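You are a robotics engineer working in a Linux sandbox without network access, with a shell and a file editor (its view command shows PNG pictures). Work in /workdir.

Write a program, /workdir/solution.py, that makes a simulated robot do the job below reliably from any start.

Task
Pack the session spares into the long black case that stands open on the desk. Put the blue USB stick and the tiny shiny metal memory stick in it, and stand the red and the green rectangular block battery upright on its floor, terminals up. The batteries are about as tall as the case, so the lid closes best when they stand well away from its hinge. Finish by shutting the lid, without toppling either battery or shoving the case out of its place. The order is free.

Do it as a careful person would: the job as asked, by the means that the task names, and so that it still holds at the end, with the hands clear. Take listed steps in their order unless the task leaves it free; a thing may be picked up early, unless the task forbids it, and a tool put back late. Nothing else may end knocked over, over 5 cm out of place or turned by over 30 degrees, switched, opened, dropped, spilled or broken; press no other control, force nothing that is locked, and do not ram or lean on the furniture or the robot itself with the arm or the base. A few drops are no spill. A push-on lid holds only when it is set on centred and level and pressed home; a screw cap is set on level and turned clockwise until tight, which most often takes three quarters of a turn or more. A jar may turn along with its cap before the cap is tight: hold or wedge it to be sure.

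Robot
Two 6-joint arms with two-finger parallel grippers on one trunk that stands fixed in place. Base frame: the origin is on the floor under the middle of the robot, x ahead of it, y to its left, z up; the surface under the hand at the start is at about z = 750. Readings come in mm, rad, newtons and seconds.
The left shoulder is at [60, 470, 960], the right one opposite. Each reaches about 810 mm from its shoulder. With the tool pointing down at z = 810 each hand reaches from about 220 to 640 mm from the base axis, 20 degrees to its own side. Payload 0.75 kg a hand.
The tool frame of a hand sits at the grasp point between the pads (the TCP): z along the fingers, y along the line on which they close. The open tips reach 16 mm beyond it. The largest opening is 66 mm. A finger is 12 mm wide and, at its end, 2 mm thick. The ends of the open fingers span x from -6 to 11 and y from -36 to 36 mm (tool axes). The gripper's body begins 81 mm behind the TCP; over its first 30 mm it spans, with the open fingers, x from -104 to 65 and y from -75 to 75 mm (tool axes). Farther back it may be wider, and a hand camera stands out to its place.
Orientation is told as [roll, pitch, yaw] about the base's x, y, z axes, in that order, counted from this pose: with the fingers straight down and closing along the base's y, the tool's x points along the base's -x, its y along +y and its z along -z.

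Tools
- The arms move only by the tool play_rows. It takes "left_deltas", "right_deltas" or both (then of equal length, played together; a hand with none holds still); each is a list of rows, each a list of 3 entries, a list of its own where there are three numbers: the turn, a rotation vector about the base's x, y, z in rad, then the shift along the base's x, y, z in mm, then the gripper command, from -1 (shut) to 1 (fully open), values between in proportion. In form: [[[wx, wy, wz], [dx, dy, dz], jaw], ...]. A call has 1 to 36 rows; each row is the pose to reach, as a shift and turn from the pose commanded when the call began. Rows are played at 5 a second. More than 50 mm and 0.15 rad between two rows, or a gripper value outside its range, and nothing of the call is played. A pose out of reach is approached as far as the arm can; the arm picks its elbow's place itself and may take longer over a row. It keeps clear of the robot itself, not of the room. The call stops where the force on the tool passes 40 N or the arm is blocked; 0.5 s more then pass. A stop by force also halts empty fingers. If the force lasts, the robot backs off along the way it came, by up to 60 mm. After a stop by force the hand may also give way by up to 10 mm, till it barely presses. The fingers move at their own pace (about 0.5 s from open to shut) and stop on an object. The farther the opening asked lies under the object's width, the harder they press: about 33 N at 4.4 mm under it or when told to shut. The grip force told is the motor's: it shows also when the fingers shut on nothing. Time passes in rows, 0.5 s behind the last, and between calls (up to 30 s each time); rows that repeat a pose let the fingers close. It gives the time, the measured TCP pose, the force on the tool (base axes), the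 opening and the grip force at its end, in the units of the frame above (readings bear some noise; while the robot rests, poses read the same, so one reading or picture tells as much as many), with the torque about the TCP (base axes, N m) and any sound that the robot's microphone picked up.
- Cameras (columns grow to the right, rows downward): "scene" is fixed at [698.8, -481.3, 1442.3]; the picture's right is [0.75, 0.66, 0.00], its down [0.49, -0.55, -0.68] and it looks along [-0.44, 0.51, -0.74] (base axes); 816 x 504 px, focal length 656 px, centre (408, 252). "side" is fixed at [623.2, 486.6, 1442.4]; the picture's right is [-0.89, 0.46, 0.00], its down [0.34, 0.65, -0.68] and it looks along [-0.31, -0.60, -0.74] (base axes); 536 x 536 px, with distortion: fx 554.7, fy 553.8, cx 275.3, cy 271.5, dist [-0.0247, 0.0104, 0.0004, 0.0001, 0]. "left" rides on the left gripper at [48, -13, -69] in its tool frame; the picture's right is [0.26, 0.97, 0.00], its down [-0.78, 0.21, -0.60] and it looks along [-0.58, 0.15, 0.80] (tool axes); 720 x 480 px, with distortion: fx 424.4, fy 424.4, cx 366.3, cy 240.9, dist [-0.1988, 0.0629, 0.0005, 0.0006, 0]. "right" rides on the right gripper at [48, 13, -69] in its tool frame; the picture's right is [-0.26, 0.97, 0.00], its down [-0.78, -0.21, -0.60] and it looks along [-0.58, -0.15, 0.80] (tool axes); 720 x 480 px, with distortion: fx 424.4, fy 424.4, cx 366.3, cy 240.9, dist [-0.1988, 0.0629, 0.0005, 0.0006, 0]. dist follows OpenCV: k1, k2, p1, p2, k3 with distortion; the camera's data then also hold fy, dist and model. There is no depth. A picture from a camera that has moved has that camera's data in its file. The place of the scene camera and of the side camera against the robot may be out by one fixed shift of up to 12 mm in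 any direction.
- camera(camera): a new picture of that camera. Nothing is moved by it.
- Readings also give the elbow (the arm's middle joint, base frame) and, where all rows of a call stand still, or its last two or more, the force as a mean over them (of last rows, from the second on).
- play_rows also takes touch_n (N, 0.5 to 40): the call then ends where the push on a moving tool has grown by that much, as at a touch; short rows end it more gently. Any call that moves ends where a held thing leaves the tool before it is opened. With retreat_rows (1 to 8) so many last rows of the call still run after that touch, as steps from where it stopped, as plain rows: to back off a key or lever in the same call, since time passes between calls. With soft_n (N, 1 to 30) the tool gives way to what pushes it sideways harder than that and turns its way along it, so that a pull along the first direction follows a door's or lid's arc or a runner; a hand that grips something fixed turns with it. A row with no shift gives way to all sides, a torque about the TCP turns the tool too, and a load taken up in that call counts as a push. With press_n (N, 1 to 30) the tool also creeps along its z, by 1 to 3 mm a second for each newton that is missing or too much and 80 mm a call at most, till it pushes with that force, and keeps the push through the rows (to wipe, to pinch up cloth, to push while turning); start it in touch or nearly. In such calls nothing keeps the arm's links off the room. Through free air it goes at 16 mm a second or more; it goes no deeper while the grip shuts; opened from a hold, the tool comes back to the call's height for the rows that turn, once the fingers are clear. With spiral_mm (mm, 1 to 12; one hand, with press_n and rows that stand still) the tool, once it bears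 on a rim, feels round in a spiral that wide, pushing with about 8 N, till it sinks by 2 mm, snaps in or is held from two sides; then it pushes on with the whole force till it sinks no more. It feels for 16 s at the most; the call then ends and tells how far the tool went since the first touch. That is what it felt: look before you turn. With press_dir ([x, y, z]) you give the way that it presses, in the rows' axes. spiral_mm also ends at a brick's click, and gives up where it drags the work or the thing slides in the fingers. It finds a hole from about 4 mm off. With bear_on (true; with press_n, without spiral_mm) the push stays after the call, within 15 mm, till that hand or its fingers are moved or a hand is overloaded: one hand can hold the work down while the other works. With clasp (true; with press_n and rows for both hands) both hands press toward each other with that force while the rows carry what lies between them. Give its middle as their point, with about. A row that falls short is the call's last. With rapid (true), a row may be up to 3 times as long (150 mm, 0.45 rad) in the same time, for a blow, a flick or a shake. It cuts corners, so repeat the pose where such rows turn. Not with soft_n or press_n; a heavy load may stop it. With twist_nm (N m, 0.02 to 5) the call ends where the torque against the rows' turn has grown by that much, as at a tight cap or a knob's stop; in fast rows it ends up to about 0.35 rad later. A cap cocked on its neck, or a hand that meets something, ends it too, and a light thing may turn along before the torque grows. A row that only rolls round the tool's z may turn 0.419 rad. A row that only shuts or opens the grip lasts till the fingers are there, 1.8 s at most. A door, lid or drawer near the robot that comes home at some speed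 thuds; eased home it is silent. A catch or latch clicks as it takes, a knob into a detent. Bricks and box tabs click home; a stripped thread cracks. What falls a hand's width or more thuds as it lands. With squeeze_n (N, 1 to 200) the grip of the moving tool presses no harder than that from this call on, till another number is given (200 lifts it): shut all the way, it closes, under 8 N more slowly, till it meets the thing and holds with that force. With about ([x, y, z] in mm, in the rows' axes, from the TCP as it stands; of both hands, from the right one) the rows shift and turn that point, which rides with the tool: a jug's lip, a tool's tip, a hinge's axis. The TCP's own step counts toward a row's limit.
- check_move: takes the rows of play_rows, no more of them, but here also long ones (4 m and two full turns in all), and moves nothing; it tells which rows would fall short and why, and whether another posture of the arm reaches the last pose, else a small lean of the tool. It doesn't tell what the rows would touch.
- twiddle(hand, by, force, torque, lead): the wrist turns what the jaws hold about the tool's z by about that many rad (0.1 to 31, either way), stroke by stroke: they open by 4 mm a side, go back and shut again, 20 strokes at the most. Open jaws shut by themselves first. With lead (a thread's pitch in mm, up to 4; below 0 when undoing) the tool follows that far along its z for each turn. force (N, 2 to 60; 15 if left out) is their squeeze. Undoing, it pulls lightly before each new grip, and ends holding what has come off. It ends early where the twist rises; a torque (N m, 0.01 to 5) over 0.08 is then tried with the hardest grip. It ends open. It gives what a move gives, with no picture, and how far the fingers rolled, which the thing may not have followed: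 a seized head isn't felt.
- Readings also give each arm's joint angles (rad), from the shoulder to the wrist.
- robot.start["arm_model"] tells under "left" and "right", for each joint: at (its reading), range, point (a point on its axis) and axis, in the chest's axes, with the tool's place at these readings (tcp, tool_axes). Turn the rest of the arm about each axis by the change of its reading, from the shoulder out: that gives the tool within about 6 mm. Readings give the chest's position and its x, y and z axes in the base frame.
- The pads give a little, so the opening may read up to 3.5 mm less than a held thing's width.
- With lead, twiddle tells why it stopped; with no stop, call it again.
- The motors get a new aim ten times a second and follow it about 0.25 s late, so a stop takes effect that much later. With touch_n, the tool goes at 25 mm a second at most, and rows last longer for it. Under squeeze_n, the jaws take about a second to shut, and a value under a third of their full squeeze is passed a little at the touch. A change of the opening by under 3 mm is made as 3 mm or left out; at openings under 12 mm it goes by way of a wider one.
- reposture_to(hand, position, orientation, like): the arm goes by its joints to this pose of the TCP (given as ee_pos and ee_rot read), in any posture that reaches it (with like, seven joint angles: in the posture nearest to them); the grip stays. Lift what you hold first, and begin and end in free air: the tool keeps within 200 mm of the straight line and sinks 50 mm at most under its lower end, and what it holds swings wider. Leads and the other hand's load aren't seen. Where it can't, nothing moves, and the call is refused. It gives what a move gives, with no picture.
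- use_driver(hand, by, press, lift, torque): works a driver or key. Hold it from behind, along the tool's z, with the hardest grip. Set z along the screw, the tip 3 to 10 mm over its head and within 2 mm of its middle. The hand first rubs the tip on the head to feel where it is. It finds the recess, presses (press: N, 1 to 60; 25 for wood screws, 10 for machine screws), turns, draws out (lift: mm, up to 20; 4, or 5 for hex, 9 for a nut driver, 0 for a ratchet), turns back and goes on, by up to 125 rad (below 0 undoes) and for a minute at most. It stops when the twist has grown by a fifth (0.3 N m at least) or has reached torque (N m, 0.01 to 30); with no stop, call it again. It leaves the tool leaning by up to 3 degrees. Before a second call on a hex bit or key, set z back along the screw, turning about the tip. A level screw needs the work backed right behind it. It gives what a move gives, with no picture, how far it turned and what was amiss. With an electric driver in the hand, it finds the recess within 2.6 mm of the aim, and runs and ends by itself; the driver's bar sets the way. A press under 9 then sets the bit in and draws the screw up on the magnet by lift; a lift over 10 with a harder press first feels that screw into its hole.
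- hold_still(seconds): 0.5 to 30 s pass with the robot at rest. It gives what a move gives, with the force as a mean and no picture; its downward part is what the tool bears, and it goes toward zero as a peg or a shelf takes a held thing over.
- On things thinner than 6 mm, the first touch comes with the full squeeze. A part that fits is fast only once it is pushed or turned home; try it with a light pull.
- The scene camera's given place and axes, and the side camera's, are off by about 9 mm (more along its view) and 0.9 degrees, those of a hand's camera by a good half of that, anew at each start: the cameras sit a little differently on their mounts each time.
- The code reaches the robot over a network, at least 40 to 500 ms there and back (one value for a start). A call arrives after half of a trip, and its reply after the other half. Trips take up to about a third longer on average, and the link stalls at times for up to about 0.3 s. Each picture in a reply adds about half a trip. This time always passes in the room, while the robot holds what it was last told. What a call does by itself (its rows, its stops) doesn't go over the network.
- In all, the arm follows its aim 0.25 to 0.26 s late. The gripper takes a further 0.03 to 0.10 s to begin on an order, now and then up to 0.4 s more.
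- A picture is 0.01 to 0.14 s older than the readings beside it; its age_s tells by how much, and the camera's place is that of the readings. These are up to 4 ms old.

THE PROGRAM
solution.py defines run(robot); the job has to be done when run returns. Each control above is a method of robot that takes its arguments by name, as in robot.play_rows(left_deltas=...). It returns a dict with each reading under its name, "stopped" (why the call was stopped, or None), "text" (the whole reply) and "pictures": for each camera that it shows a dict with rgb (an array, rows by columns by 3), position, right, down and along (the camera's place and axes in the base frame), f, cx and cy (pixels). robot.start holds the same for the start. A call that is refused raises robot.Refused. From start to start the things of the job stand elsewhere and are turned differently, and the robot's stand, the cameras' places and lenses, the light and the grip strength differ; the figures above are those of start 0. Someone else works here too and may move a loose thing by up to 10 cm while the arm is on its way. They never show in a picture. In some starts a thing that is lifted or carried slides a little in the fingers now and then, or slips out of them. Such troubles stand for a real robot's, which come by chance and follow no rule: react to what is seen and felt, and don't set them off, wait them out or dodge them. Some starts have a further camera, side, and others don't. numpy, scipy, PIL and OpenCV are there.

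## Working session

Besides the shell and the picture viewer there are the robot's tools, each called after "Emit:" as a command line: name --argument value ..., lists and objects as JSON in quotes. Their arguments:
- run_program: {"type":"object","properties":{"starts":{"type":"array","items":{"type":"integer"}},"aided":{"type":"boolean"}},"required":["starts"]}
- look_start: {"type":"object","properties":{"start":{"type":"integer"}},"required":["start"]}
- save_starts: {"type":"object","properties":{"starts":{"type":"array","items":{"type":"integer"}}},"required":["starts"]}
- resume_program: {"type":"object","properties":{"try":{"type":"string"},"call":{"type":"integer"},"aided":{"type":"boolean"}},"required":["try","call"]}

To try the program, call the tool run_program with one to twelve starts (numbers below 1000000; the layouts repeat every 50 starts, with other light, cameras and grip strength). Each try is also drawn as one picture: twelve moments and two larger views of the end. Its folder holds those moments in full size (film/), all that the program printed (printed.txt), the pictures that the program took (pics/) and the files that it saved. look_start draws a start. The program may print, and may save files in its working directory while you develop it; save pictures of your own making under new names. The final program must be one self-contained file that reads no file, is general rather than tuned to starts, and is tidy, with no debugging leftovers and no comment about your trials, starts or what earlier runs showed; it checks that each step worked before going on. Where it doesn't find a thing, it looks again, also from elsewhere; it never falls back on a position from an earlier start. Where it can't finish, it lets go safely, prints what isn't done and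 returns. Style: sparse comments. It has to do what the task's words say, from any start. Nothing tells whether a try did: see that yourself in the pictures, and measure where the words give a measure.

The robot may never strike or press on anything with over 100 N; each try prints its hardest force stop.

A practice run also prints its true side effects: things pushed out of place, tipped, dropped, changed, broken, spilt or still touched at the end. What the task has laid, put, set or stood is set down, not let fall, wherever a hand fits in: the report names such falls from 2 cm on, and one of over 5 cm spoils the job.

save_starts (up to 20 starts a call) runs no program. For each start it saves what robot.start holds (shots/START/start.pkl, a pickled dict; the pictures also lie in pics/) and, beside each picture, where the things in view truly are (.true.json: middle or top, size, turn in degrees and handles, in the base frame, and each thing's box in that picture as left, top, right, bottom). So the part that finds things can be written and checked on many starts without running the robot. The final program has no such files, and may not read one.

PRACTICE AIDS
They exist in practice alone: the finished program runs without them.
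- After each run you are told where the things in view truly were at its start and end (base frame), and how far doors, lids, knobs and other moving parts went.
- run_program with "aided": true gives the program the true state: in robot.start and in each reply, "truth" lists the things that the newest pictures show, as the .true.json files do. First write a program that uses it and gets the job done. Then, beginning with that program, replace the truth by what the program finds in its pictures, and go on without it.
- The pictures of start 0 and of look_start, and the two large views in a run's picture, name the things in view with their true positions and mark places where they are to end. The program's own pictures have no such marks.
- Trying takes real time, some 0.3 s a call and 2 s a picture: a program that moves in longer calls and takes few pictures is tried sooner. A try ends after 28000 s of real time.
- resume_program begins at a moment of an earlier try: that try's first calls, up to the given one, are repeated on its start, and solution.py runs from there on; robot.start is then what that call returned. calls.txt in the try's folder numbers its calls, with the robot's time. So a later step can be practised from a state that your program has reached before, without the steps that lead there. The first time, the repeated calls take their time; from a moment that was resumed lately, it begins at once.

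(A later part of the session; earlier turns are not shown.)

```bash
cd /workdir && ls && cat chk.py && python chk.py 034
```

```text
ba0.py
chk.py
dev
devlib.py
devwrap.py
ds.py
ds2.py
ds3.py
ds4.py
ds5.py
dv.py
e1.py
e2.py
e3.py
e4.py
e5.py
ed.py
exp_base.py
exp_lying.py
exp_rig.py
fin.sh
final_v1.py
final_v2.py
fing.py
fit0.py
ks.py
lag.py
lg.py
mk.sh
mkexp.sh
mlog.py
mont.py
pics
pp.py
pq.py
pv.py
runs
shots
solution.py
src
src_bak21
start0
t1.py
t10.py
t11.py
t12.py
t13.py
t14.py
t15.py
t16.py
t17.py
t18.py
t19.py
t2.py
t20.py
t21.py
t22.py
t23.py
t24.py
t25.py
t26.py
t27.py
t28.py
t29.py
t3.py
t30.py
t31.py
t32.py
t33.py
t34.py
t4.py
t5.py
t6.py
t7.py
t8.py
t9.py
tab.py
x1.py
"""chk.py run-prefix: last inspection picture and the case crop just before the lid is shut"""
import sys,glob,json,cv2,numpy as np
ims=[]
for d in sorted(sum((glob.glob(f'runs/{a}*') for a in sys.argv[1:]),[])):
    P=sorted(glob.glob(d+'/pics/*.png')); H=[p for p in P if 'left' in p or 'right' in p][:-2]
    n=len({p.split('_')[-1] for p in P})-2; F=[p for p in P if 'scene' in p or 'side' in p][:-n][-n:]
    g=lambda im:(255*(im/255.)**.5).astype(np.uint8)
    a=g(cv2.resize(cv2.imread(H[-1]),(300,200),interpolation=cv2.INTER_AREA))
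    f=F[-1]; j=json.load(open(f[:-3]+'json')); im=cv2.imread(f)
    c=json.load(open(H[-1][:-3]+'json')); t=np.array(c['position']); al=np.array(c['along']); p=t+al*(790-t[2])/al[2]; p[1]-=60
    v=p-j['position']; u=np.array([v@j['right'],v@j['down']])/(v@j['along'])*j['f']+[j['cx'],j['cy']]
    k=200/(330*j['f']/np.linalg.norm(v))
    b=g(cv2.warpAffine(im,np.array([[k,0,100-k*u[0]],[0,k,100-k*u[1]]]),(200,200),flags=cv2.INTER_CUBIC))
    im=np.hstack([a,b]); cv2.putText(im,d.split('start')[1],(4,16),0,.6,(0,255,255),2); ims.append(im)
while len(ims)%3: ims.append(ims[0]*0)
cv2.imwrite('dev/m.png',np.vstack([np.hstack(ims[k:k+3]) for k in range(0,len(ims),3)]))
```

```bash
cd /workdir && cat fin.sh mk.sh && wc -l src/*.py
```

```text
cd /workdir; cat src/[a-y]_*.py | grep -v '^ *say(' > solution.py; python -c "import ast;ast.parse(open('solution.py').read())"
cd /workdir; cat src/[a-y]_*.py devwrap.py > solution.py; python -c "import ast;ast.parse(open('solution.py').read())"
  195 src/a_geom.py
  360 src/b_view.py
  141 src/c_rig.py
  362 src/d_scene.py
  272 src/e_plan.py
  376 src/f_job.py
 1706 total
```

View /workdir/dev/m.png

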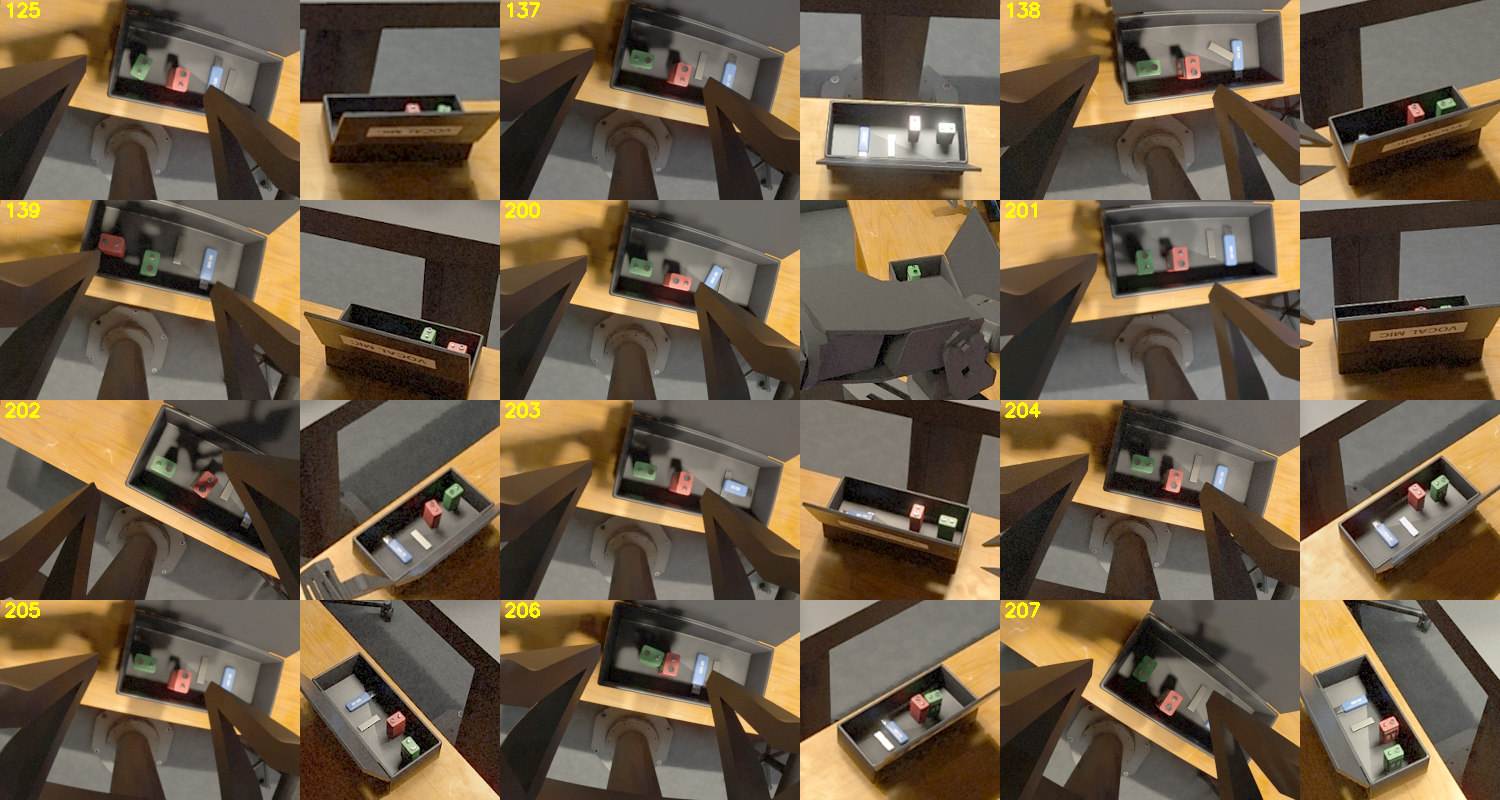

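```bash
cd /workdir && cat src/a_geom.py src/b_view.py
```

```text
"""Pack two sticks and two block batteries into the open case and shut its lid."""
import heapq
from itertools import islice, product

import cv2
import numpy as np
from scipy import ndimage
from scipy.sparse.csgraph import dijkstra
from scipy.spatial.transform import Rotation

DESK = 750.0
UP = np.array([0.0, 0.0, 1.0])
DOWNWARD = np.diag([-1.0, 1.0, -1.0])
CUBE = np.array([[a, b, c] for a in (-1, 1) for b in (-1, 1) for c in (-1, 1)], float)
HANDS = ("left", "right")
WIDEST = 66.0


def turn(vector):
    return Rotation.from_rotvec(vector).as_matrix()


def turn_of(matrix):
    return Rotation.from_matrix(matrix).as_rotvec()


def yawed(angle):
    return turn(np.multiply.outer(angle, UP))


def pitched(angle):
    return turn(np.multiply.outer(angle, [0.0, 1.0, 0.0]))


def rolled(angle):
    return turn(np.multiply.outer(angle, [1.0, 0.0, 0.0]))


def combinations(*choices):
    return np.array(np.meshgrid(*choices), float).reshape(len(choices), -1)


def aimed(yaw, roll=0.0, pitch=0.0):
    """Tool attitude from angles in degrees, counted from fingers straight down."""
    return turn(np.radians([roll, pitch, 0.0])) @ yawed(np.radians(yaw)) @ DOWNWARD


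def unit(v):
    return v / (np.linalg.norm(v, axis=-1, keepdims=True) + 1e-12)


def dot(a, b):
    return (a * b).sum(-1)


def apply(matrix, v):
    return (matrix @ v[..., None])[..., 0]


def skew(v):
    return np.cross(np.eye(3), v[..., None, :])


def proper(matrix):
    u, _, vt = np.linalg.svd(matrix)
    return u @ vt


def blur(image, sigma):
    return cv2.GaussianBlur(image, (0, 0), sigma)


def disk(radius):
    return cv2.getStructuringElement(cv2.MORPH_ELLIPSE, (2 * radius + 1, 2 * radius + 1))


def ramp(value, low, high):
    return np.clip((value - low) / (high - low), 0, 1)


class Box:
    """A solid block; its turn and centre may be stacks of several poses."""

    def __init__(self, centre, size, R=np.eye(3)):
        self.centre, self.half, self.R = np.asarray(centre, float), np.asarray(size, float) / 2, R

    def moved(self, R, p):
        return Box(apply(R, self.centre) + p, 2 * self.half, R @ self.R)

    def flipped(self):
        return Box(self.centre, 2 * self.half, self.R * [-1, 1, -1])

    def grown(self, by):
        return Box(self.centre, 2 * (self.half + by), self.R)

    def corners(self):
        return self.centre + (CUBE * self.half) @ self.R.T

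    def surface(self, step):
        grid = np.meshgrid(*[np.linspace(-1, 1, int(2 * half / step) + 2) for half in self.half])
        grid = np.stack(grid, -1).reshape(-1, 3)
        return self.centre + (grid[np.abs(grid).max(1) == 1] * self.half) @ self.R.T

    def distance(self, columns):
        """Distances of points, given as three rows of coordinates; 0 inside."""
        beyond = np.abs(self.R.T.astype(np.float32) @ columns - np.float32(self.centre @ self.R)[:, None])
        beyond = np.maximum(beyond - np.float32(self.half)[:, None], 0) ** 2
        return np.sqrt(beyond[0] + beyond[1] + beyond[2])

    def entry(self, origin, rays):
        """How far along each ray it is first met."""
        start, along = (origin - self.centre) @ self.R, rays @ self.R + 1e-9
        near = ((-np.sign(along) * self.half - start) / along).max(-1)
        far = ((np.sign(along) * self.half - start) / along).min(-1)
        return np.where((near < far) & (far > 0), near, 1e4)


class Trouble(Exception):
    """A step did not go as planned."""


class Arm:
    """Kinematics of one arm, with the errors between its readings and its true pose."""

    JOINTS = [0, 1, 3, 4, 5, 6]
    SAGGING = [1, 2, 3, 4]

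    def __init__(self, name, start):
        model = start["arm_model"][name]
        chest = np.array(start["chest position"])
        self.name = name
        self.side = 1 if name == "left" else -1
        self.at = np.array(model["at"])[self.JOINTS]
        self.range = np.array(model["range"])[self.JOINTS]
        self.axes = unit(np.array(model["axis"])[self.JOINTS])
        self.points = np.array(model["point"])[self.JOINTS] + chest
        self.tcp = np.array(model["tcp"]) + chest
        self.attitude = proper(np.array(model["tool_axes"]).T)
        self.shoulder, elbow, wrist = self.points[[1, 2, 4]]
        self.lengths = np.linalg.norm([elbow - self.shoulder, wrist - elbow, self.tcp - wrist], axis=1)
        self.signs = np.sign([self.axes[0, 2], 1, 1, self.axes[3] @ (wrist - elbow), 1,
                              self.axes[5] @ self.attitude[:, 2]])
        self.zero = np.zeros(6)
        self.zero = self.at - self.solve(self.attitude, self.tcp)
        # joint offsets, sag under gravity, turn and shift of the camera on its mount
        self.errors = np.zeros(16)

    def chain(self, q):
        """Tool pose, joint axes and points on them, for joint angles q."""
        R = np.broadcast_to(np.eye(3), q.shape[:-1] + (3, 3))
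        t = np.zeros(q.shape[:-1] + (3,))
        axes, points = [], []
        for k, (axis, point) in enumerate(zip(self.axes, self.points)):
            axes.append(R @ axis)
            points.append(R @ point + t)
            R = R @ turn(np.multiply.outer(q[..., k] - self.at[k], axis))
            t = points[-1] - R @ point
        return R @ self.attitude, R @ self.tcp + t, np.stack(axes, -2), np.stack(points, -2)

    def solve(self, R, p):
        """Elbow-up joint angles for a tool pose; NaN where it is out of reach."""
        upper, fore, hand = self.lengths
        z = R[..., 2]
        wrist = p - hand * z - self.shoulder
        azimuth = np.arctan2(wrist[..., 1], wrist[..., 0])
        span = np.linalg.norm(wrist, axis=-1)
        with np.errstate(invalid="ignore"):
            opening = np.arccos((upper ** 2 + span ** 2 - fore ** 2) / (2 * upper * span))
            lean = np.arccos(wrist[..., 2] / span) - opening
            bend = np.arccos((span ** 2 - upper ** 2 - fore ** 2) / (2 * upper * fore))
        c, s, slope = np.cos(azimuth), np.sin(azimuth), lean + bend
        forearm = np.stack([c * np.sin(slope), s * np.sin(slope), np.cos(slope)], -1)
        level = np.stack([-s, c, 0 * c], -1)
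        hinge = unit(np.cross(forearm, z))
        roll = np.arctan2(dot(np.cross(level, hinge), forearm), dot(level, hinge))
        pitch = np.arccos(np.clip(dot(forearm, z), -1, 1))
        spin = np.arctan2(dot(np.cross(hinge, R[..., 1]), z), dot(hinge, R[..., 1]))
        return np.stack([azimuth, lean, bend, roll, pitch, spin], -1) * self.signs + self.zero

    def moments(self, q):
        R, p, axes, points = self.chain(q)
        weight = p - R @ [25.0, 0.0, 110.0]
        return dot(np.cross(weight[..., None, :] - points, -UP), axes) / 300

    def offsets(self, q):
        sag = np.zeros(6)
        sag[self.SAGGING] = self.errors[6:10]
        return self.errors[:6] + sag * self.moments(q)

    def true_pose(self, R, p, q):
        """Where something on the hand truly is that is read at (R, p) with joint angles q."""
        read_R, read_p = self.chain(q)[:2]
        true_R, true_p = self.chain(q + self.offsets(q))[:2]
        change = true_R @ read_R.T
        return change @ R, change @ (p - read_p) + true_p


# Finger sections, from the tip back: distance, least and most x, inner and outer face.
FINGER = np.array([[0, -1, 9, 0, 2], [30, -12, 16, 3, 15], [52, -22, 27, 5, 25], [66, -27, 35, 5, 27],
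                   [76, -27, 35, 5, 27], [97, -17, 25, 5, 29]], float)
TIP_X, TIP_Z = 4.0, 16.0
# rail, housing, camera and wrist of a gripper, in the tool frame
GRIPPER = [Box([0, 0, -94], [64, 150, 26]), Box([-68, 0, -105], [72, 44, 48]), Box([48, 0, -88], [34, 50, 40]),
           Box([0, 0, -165], [56, 56, 116])]
MAP_ORIGIN, MAP_SHAPE = np.array([180.0, -520.0]), (600, 1040)
COLOURS = ("red", "green", "blue")


def finger_points(gap, side, step=6.0):
    """Points along the edges of one finger, in the tool frame."""
    back = np.r_[np.arange(0, FINGER[-1, 0], step), FINGER[-1, 0]]
    x0, x1, y0, y1 = (np.interp(back, FINGER[:, 0], FINGER[:, k]) for k in range(1, 5))
    return np.vstack([np.c_[x, side * (gap / 2 + y), TIP_Z - back] for x in (x0, x1) for y in (y0, y1)])


def fingertip_outline(gap):
    """Points on the outline of both fingertips, and points just inside of each."""
    s = np.linspace(2, 28, 14)[:, None]
    points, inner = [], []
    for side in (-1, 1):
        mirror = np.array([1, side, 1])
        end = np.array([8.97, gap / 2, TIP_Z]) - np.linspace(2, 7.8, 7)[:, None] * [1, 0, 0]
        rear = np.array([-0.87, gap / 2, TIP_Z]) + s * [-0.36, 0.1, -1]
        front = np.array([8.97, gap / 2 + 2.03, TIP_Z]) + s * [0.2, 0.43, -1]
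        for edge in (end, rear, front):
            points.append(np.stack([edge, edge + unit(edge[1] - edge[0])], 1) * mirror)
            inner.append(np.tile(np.array([3, gap / 2 + 2, 4]) * mirror, (len(edge), 1)))
    return np.vstack(points), np.vstack(inner)


def sample(image, pixels, outside=0.0):
    """Bilinear values of an image at pixels of any shape."""
    flat = np.asarray(pixels, np.float32).reshape(-1, 2)
    padded = np.full((-len(flat) % 1024 + len(flat), 2), -9, np.float32)
    padded[:len(flat)] = flat
    values = cv2.remap(image, padded.reshape(-1, 1024, 2), None, cv2.INTER_LINEAR, borderValue=(outside,) * 4)
    return values.reshape((-1,) + image.shape[2:])[:len(flat)].reshape(pixels.shape[:-1] + image.shape[2:])


class View:
    """One picture, with the best known pose of its camera."""

    def __init__(self, name, picture, reading, arm=None):
        self.name, self.arm = name, arm
        self.rgb = np.ascontiguousarray(picture["rgb"], np.uint8)
        self.focal = np.array([picture["f"], picture.get("fy", picture["f"])], float)
        self.centre = np.array([picture["cx"], picture["cy"]], float)
        self.dist = np.array(picture.get("dist", np.zeros(5)), float)
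        self.read_R = proper(np.array([picture["right"], picture["down"], picture["along"]], float).T)
        self.read_t = np.array(picture["position"], float)
        self.R, self.t = self.read_R, self.read_t
        self.reading = reading
        if arm:
            self.q, self.gap = joints_of(reading, arm), reading[name + "_finger_gap"]
            self.tool_R, self.tool_p = read_pose(reading, arm)
        self.sort_colours()

    def pixels(self, local):
        """Pixels of points in the camera's own axes; far off the picture where they can't be seen."""
        depth = np.maximum(local[..., 2], 1e-3)
        x, y = local[..., 0] / depth, local[..., 1] / depth
        r2 = np.minimum(x * x + y * y, 2.5)
        k1, k2, p1, p2, k3 = self.dist
        k = 1 + r2 * (k1 + r2 * (k2 + r2 * k3))
        x, y = np.clip(x, -5, 5), np.clip(y, -5, 5)
        bent = [x * k + 2 * p1 * x * y + p2 * (r2 + 2 * x * x), y * k + p1 * (r2 + 2 * y * y) + 2 * p2 * x * y]
        return np.stack(bent, -1) * self.focal + self.centre

    def project(self, points):
        return self.pixels((points - self.t) @ self.R)

    def rays(self, pixels):
        K = np.array([[self.focal[0], 0, self.centre[0]], [0, self.focal[1], self.centre[1]], [0, 0, 1]])
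        pixels = np.array(pixels, float).reshape(-1, 1, 2)
        flat = cv2.undistortPointsIter(pixels, K, self.dist, None, None, (3, 30, 1e-8))
        return np.c_[flat.reshape(-1, 2), np.ones(len(flat))] @ self.R.T

    def reach(self, z):
        """The depth at which each line of sight comes down to a level."""
        return (z - self.t[2]) / np.minimum(self.sight[..., 2], -1e-3)

    def sort_colours(self):
        """How much each pixel is of each paint."""
        light, warm, red = colours_of(blur(self.rgb.astype(np.float32), 0.9))
        tint = tint_of(warm, red)
        wood = np.interp(light, [1.5, 2.4, 4.3, 4.9, 5.15, 5.55], [0.8, 1.45, 1.4, 1.05, 0.72, 0.22])
        paints = {"red": ramp(tint - np.interp(light, [2.4, 3.0, 3.4], [0.6, 0.2, 0.05]), 0.03, 0.33),
                  "green": ramp(-tint - np.interp(light, [1.5, 2.4, 4.7, 5.0], [0.3, 0, 0, 0.18]), 0.05, 0.27),
                  "blue": ramp(-warm, 0.0, 0.28) * ramp(light, 2.0, 2.8),
                  "pale": ramp(warm / wood, 0.9, 0.4)}
        paints["grey"] = paints["pale"] * ramp(np.max([paints[name] for name in COLOURS], axis=0), 1, 0.4)
        paints["black"] = (paints["grey"] + ramp(light, 4.9, 2.9)) / 2
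        self.paints = {name: (255 * paint).astype(np.uint8) for name, paint in paints.items()}
        white = np.maximum(ramp(light, 4.8, 5.15) * paints["pale"], ramp(self.rgb.min(-1), 120.0, 170.0))
        small, wide = (disk(4), np.ones((65, 65))) if self.arm else (disk(2), np.ones((9, 9)))
        for name in COLOURS:
            glare = np.uint8(cv2.morphologyEx(self.paints[name], cv2.MORPH_CLOSE, wide) * white)
            self.paints[name] = cv2.morphologyEx(np.maximum(self.paints[name], glare), cv2.MORPH_CLOSE, small)

    def cover(self, solids, grow=0):
        """Mask of the pixels that convex solids cover; each is given by points on its edges."""
        mask = np.zeros(self.rgb.shape[:2], np.uint8)
        for points in solids:
            local = (points - self.t) @ self.R
            local = local[local[:, 2] > 2]
            if len(local) < 3:
                continue
            flat = np.clip(local[:, :2] / local[:, 2:], -30, 30).astype(np.float32)
            hull = cv2.convexHull(flat)[:, 0]
            rim = np.linspace(hull, np.roll(hull, -1, 0), 16, axis=1, dtype=float).reshape(-1, 2)
            rim *= np.minimum(1, 4.5 / (np.abs(rim).max(1, keepdims=True) + 1e-6))
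            outline = self.pixels(np.c_[rim, np.ones(len(rim))])
            cv2.fillPoly(mask, [np.round(outline * 8).astype(np.int32)], 1, shift=3)
        return (cv2.dilate(mask, disk(grow)) if grow else mask) > 0

    def own_fingers(self, grow=6):
        if not self.arm:
            return np.zeros(self.rgb.shape[:2], bool)
        R, p = self.arm.true_pose(self.tool_R, self.tool_p, self.q)
        fingers = [finger_points(self.gap, side) for side in (-1, 1)]
        parts = [f[(f[:, 2] <= near) & (f[:, 2] >= far)] for f in fingers for near, far in ((16, -27), (-25, -90))]
        return self.cover([part @ R.T + p for part in parts], grow)

    def flatten(self, image, z=DESK, outside=0.0):
        """The image as seen from above on a level plane, at one pixel per mm."""
        rows, cols = MAP_SHAPE
        x, y = np.meshgrid(np.arange(-4, rows + 4, 4) + 1.5, np.arange(-4, cols + 4, 4) + 1.5, indexing="ij")
        coarse = self.project(np.stack([x + MAP_ORIGIN[0], y + MAP_ORIGIN[1], np.full(x.shape, z)], -1))
        fine = cv2.resize(coarse.astype(np.float32), None, fx=4, fy=4)[4:-4, 4:-4]
        return cv2.remap(image, fine, None, cv2.INTER_LINEAR, borderValue=(outside,) * 4)

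    def find_grain(self):
        """Fine texture of the bare desk, flattened, and where there is any."""
        height = self.t[2] - DESK
        flat = self.flatten(blur(self.rgb.astype(np.float32), max(0.3, 0.45 * self.focal[0] / height)))
        _, warm, red = colours_of(blur(flat, 1))
        bare = (warm > 0.95) & (red > 0.24 * warm) & (red < 0.3 + 0.33 * warm) & (flat[..., 0] > 14)
        bare = cv2.morphologyEx(bare.astype(np.uint8), cv2.MORPH_CLOSE, disk(1))
        bare &= self.flatten((~self.own_fingers()).astype(np.uint8))
        x, y = np.ogrid[:MAP_SHAPE[0], :MAP_SHAPE[1]]
        near = np.hypot(x + MAP_ORIGIN[0] - self.t[0], y + MAP_ORIGIN[1] - self.t[1]) < 2.2 * height
        bare = (cv2.erode(bare, disk(3)) * near).astype(np.float32)

        def mean(image, sigma):
            return blur(image * bare, sigma) / (blur(bare, sigma) + 1e-4)

        light = np.log(flat.sum(2) + 10)
        detail = (mean(light, 0.8) - mean(light, 3)) * bare
        self.grain = (40 * np.clip(detail / (np.sqrt(mean(detail ** 2, 6)) + 0.004), -3, 3)).astype(np.int8)
        self.bare = bare > 0
        self.grain_pose = self.R, self.t


def colours_of(rgb):
    logs = np.log(np.maximum(rgb, 0) + 3)
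    return logs.mean(-1), logs[..., 0] - logs[..., 2], logs[..., 0] - logs[..., 1]


def tint_of(warm, red):
    """Wood, grey and blue lie on one curve of hues: how far off it a hue lies toward red, or below 0 toward green."""
    return red - np.interp(warm - red, [-0.6, 0, 0.5, 0.9, 1.3, 2], [-0.45, 0.02, 0.29, 0.46, 0.53, 0.57])


def joints_of(reading, arm):
    return np.array(reading[arm.name + "_joint angles"])[arm.JOINTS]


def read_pose(reading, arm):
    R = Rotation.from_euler("xyz", reading[arm.name + "_ee_rot"]).as_matrix() @ DOWNWARD
    return R, np.array(reading[arm.name + "_ee_pos"], float)


def match_grain(a, b, reach, twist=0.0):
    """Rays of two views to the same spots of the desk, with the weight of each match."""
    half = 20
    first = a.grain.astype(np.float32)
    second = cv2.copyMakeBorder(b.grain.astype(np.float32), *[reach] * 4, cv2.BORDER_CONSTANT) + 0.01
    shared = cv2.blur((a.bare & b.bare).astype(np.float32), (2 * half, 2 * half))
    spots = np.argwhere(shared[2 * half:-2 * half:half, 2 * half:-2 * half:half] > 0.6) * half + 2 * half
    found = []
    for i, j in spots[::1 + len(spots) // 160]:
        warp = cv2.getRotationMatrix2D((float(j), float(i)), twist, 1) - [[0, 0, j - half], [0, 0, i - half]]
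        patch = cv2.warpAffine(first, warp, (2 * half + 1,) * 2)
        score = cv2.matchTemplate(second[i - half:i + half + 2 * reach + 1, j - half:j + half + 2 * reach + 1],
                                  patch, cv2.TM_CCORR_NORMED)
        _, peak, _, (x, y) = cv2.minMaxLoc(score)
        if peak < 0.35 or not (0 < x < 2 * reach and 0 < y < 2 * reach):
            continue
        n = score[y - 1:y + 2, x - 1:x + 2].astype(float)
        mixed = (n[2, 0] + n[0, 2] - n[2, 2] - n[0, 0]) / 4
        sharp = np.array([[2 * peak - n[2, 1] - n[0, 1], mixed], [mixed, 2 * peak - n[1, 2] - n[1, 0]]])
        if np.linalg.eigvalsh(sharp)[0] < 0.006:
            continue
        shift = np.linalg.solve(sharp, [(n[2, 1] - n[0, 1]) / 2, (n[1, 2] - n[1, 0]) / 2])
        if np.abs(shift).max() < 1.2:
            found.append([i, j, *(shift + [i + y - reach, j + x - reach]), *np.linalg.cholesky(sharp).T.ravel()])
    if len(found) < 9:
        return None
    found = np.array(found)
    mapping, good = cv2.findHomography(found[:, :2], found[:, 2:4], cv2.RANSAC, 1.5 + reach / 30)
    if mapping is None or good.sum() < max(9 + reach // 12, 0.3 * len(found)):
        return None
    if np.abs(mapping[:2, :2] - np.eye(2)).max() > 0.9:
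        return None
    found = found[good.ravel() > 0]
    rays = [(np.c_[spot + MAP_ORIGIN, np.full(len(spot), DESK)] - view.grain_pose[1]) @ view.grain_pose[0]
            for view, spot in ((a, found[:, :2]), (b, found[:, 2:4]))]
    return rays[0], rays[1], 4 * found[:, 4:].reshape(-1, 2, 2)


class Calibration:
    """Finds the errors of the arms and cameras from the desk's grain and the fingertips in the pictures."""

    ARM_SPREAD = np.r_[0.03, 0.006, 0.008, 0.06, 0.05, 0.08, [0.007] * 4, [0.006] * 3, [4.0] * 3]
    FIXED_SPREAD = np.r_[[0.011] * 3, [8.0] * 3]
    HAND_SPREAD = np.r_[[0.002] * 3, [0.6] * 3]

    def __init__(self, arms):
        self.arms = arms
        self.views, self.matches, self.tips = [], {}, {}
        self.values = np.zeros(32)
        self.spread = np.tile(self.ARM_SPREAD, 2)
        self.doubt = self.spread

    def add(self, view):
        twins = [v for v in self.views if v.name == view.name and not v.arm]
        view.slot = twins[0].slot if twins else len(self.values)
        if not twins:
            self.values = np.r_[self.values, np.zeros(6)]
            self.spread = np.r_[self.spread, self.HAND_SPREAD if view.arm else self.FIXED_SPREAD]
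        self.views.append(view)
        self.place(view)

    def place(self, view):
        """Set a view's pose from the present values; returns how it changes with them."""
        R, t = view.read_R, view.read_t
        change = np.zeros((6, len(self.values)))
        change[:, view.slot:view.slot + 6] = np.eye(6)
        if view.arm:
            arm, first = view.arm, 16 * HANDS.index(view.name)
            R, t = arm.true_pose(turn(view.tool_R @ arm.errors[10:13]) @ R, t + view.tool_R @ arm.errors[13:], view.q)
            tool, _, axes, points = arm.chain(view.q + arm.offsets(view.q))
            twists = np.hstack([axes, np.cross(axes, t - points)]).T
            change[:, first:first + 6] = twists
            change[:, first + 6:first + 10] = (twists * arm.moments(view.q))[:, arm.SAGGING]
            change[:3, first + 10:first + 13] = change[3:, first + 13:first + 16] = tool
        slack = self.values[view.slot:view.slot + 6]
        view.R, view.t = turn(slack[:3]) @ R, t + slack[3:]
        return change

    def solve(self, rounds):
        count = len(self.views)
        for _ in range(rounds):
            change = np.vstack([self.place(view) for view in self.views])
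            normal, slope = np.zeros((6 * count, 6 * count)), np.zeros(6 * count)
            for (i, j), (rays_i, rays_j, weight) in self.matches.items():
                (spot_i, move_i), (spot_j, move_j) = self.hits(self.views[i], rays_i), self.hits(self.views[j], rays_j)
                miss = apply(weight, spot_i - spot_j)
                moves = weight @ np.concatenate([move_i, -move_j], 2)
                # misses count against the cameras' heights, or the whole scene would shrink
                moves[..., [5, 11]] -= miss[..., None] / (self.views[i].t[2] + self.views[j].t[2] - 2 * DESK)
                trusted = (moves / (1 + dot(miss, miss))[:, None, None]).reshape(-1, 12)
                index = np.r_[6 * i:6 * i + 6, 6 * j:6 * j + 6]
                normal[np.ix_(index, index)] += trusted.T @ moves.reshape(-1, 12)
                slope[index] += trusted.T @ miss.ravel()
            normal = change.T @ normal @ change + np.diag(self.spread ** -2.0)
            slope = change.T @ slope + self.values / self.spread ** 2
            for name, (information, mount) in self.tips.items():
                index = np.arange(10, 16) + 16 * HANDS.index(name)
                normal[np.ix_(index, index)] += information
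                slope[index] += information @ (self.values[index] - mount)
            self.values = self.values - np.linalg.solve(normal, slope)
            for k, name in enumerate(HANDS):
                self.arms[name].errors = self.values[16 * k:16 * k + 16]
        self.doubt = np.sqrt(np.diag(np.linalg.inv(normal)))
        for view in self.views:
            self.place(view)

    @staticmethod
    def hits(view, rays):
        rays = rays @ view.R.T
        rays = rays * ((DESK - view.t[2]) / rays[:, 2:])
        onto = np.concatenate([np.tile(np.eye(2), (len(rays), 1, 1)), -rays[:, :2, None] / rays[:, 2:, None]], 2)
        return (view.t + rays)[:, :2], np.concatenate([-onto @ skew(rays), onto], 2)

    def link(self, i, reach, partners, twists=(0,)):
        view = self.views[i]
        others = [j for j, v in enumerate(self.views) if j != i and hasattr(v, "bare") and v.slot != view.slot]
        shared = {j: (view.bare[::4, ::4] & self.views[j].bare[::4, ::4]).sum() for j in others}
        for j in sorted(others, key=shared.get, reverse=True)[:partners]:
            if (j, i) in self.matches or shared[j] < 150:
                continue
            found = [match_grain(view, self.views[j], reach, twist) for twist in twists]
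            found = [match for match in found if match]
            if found:
                self.matches[i, j] = max(found, key=lambda match: len(match[0]))

    def support(self, i):
        return sum(len(match[0]) for pair, match in self.matches.items() if i in pair)

    def restart(self):
        """Calibrate from all pictures so far, however far off the poses still are."""
        for name in HANDS:
            self.find_fingertips(name)
        for reach, twists in ((52, (-5, 0, 5)), (20, (0,)), (5, (0,))):
            self.solve(1)
            self.matches = {}
            for view in self.views:
                view.find_grain()
            for i in range(len(self.views)):
                self.link(i, reach, 5, twists)
            self.solve(12)

    def refine(self, view):
        view.find_grain()
        self.link(self.views.index(view), 8, 4)
        self.solve(3)

    def find_fingertips(self, name):
        """Where the camera sits on the hand, from the outline of the open fingers."""
        views = [v for v in self.views if v.name == name and v.gap > 60]
        view = views[0]
        given_R = Rotation.from_matrix([v.tool_R.T @ v.read_R for v in views]).mean().as_matrix()
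        given_t = np.median([v.tool_R.T @ (v.read_t - v.tool_p) for v in views], axis=0)
        edges, inner = fingertip_outline(np.median([v.gap for v in views]))
        light = np.sqrt(blur(np.percentile([v.rgb[..., 0] for v in views], 85, axis=0).astype(np.float32), 0.8))

        def seen(mount, points):
            return view.pixels((points - given_t - mount[..., None, 3:]) @ turn(mount[..., :3]) @ given_R)

        mount = np.zeros(6)
        along = unit(seen(mount, edges[:, 1]) - seen(mount, edges[:, 0]))
        across = np.c_[-along[:, 1], along[:, 0]]
        across *= np.sign(dot(across, seen(mount, edges[:, 0]) - seen(mount, inner)))[:, None]
        steps = np.arange(-13, 13.1, 0.75)
        shifts = np.stack(np.meshgrid(steps, steps, steps[::2]), -1).reshape(-1, 3)
        shifts = np.c_[0 * shifts, shifts]
        spots = seen(shifts, edges[:, 0])
        rise = sample(light, spots + 3 * across) - sample(light, spots - 3 * across)
        mount = shifts[np.clip(rise, -2, 4).mean(1).argmax()]
        nudges = np.diag([1e-4] * 3 + [1e-2] * 3)
        for reach in (5, 3, 2, 2):
            offsets = np.arange(-reach - 0.5, reach + 0.6, 0.25)
            spots = seen(mount, edges[:, 0])
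            profile = sample(light, spots[:, None] + offsets[:, None] * across[:, None]) ** 2
            rise = profile[:, 4:] - profile[:, :-4]
            peak = np.maximum(rise - 0.6 * rise.max(1, keepdims=True), 0) + 1e-6
            miss = dot(peak, offsets[2:-2]) / peak.sum(1)
            weight = (rise.max(1) > 10) / (1 + (3 * miss / reach) ** 2)
            moves = (dot(seen(mount + nudges, edges[:, 0]) - spots, across) / nudges.sum(1)[:, None]).T
            information = moves.T * weight @ moves
            prior = np.diag(self.ARM_SPREAD[10:] ** -2.0)
            mount = mount + np.linalg.solve(information + prior, moves.T @ (weight * miss) - prior @ mount)
        if weight.mean() > 0.4:
            self.tips[name] = information, mount
```

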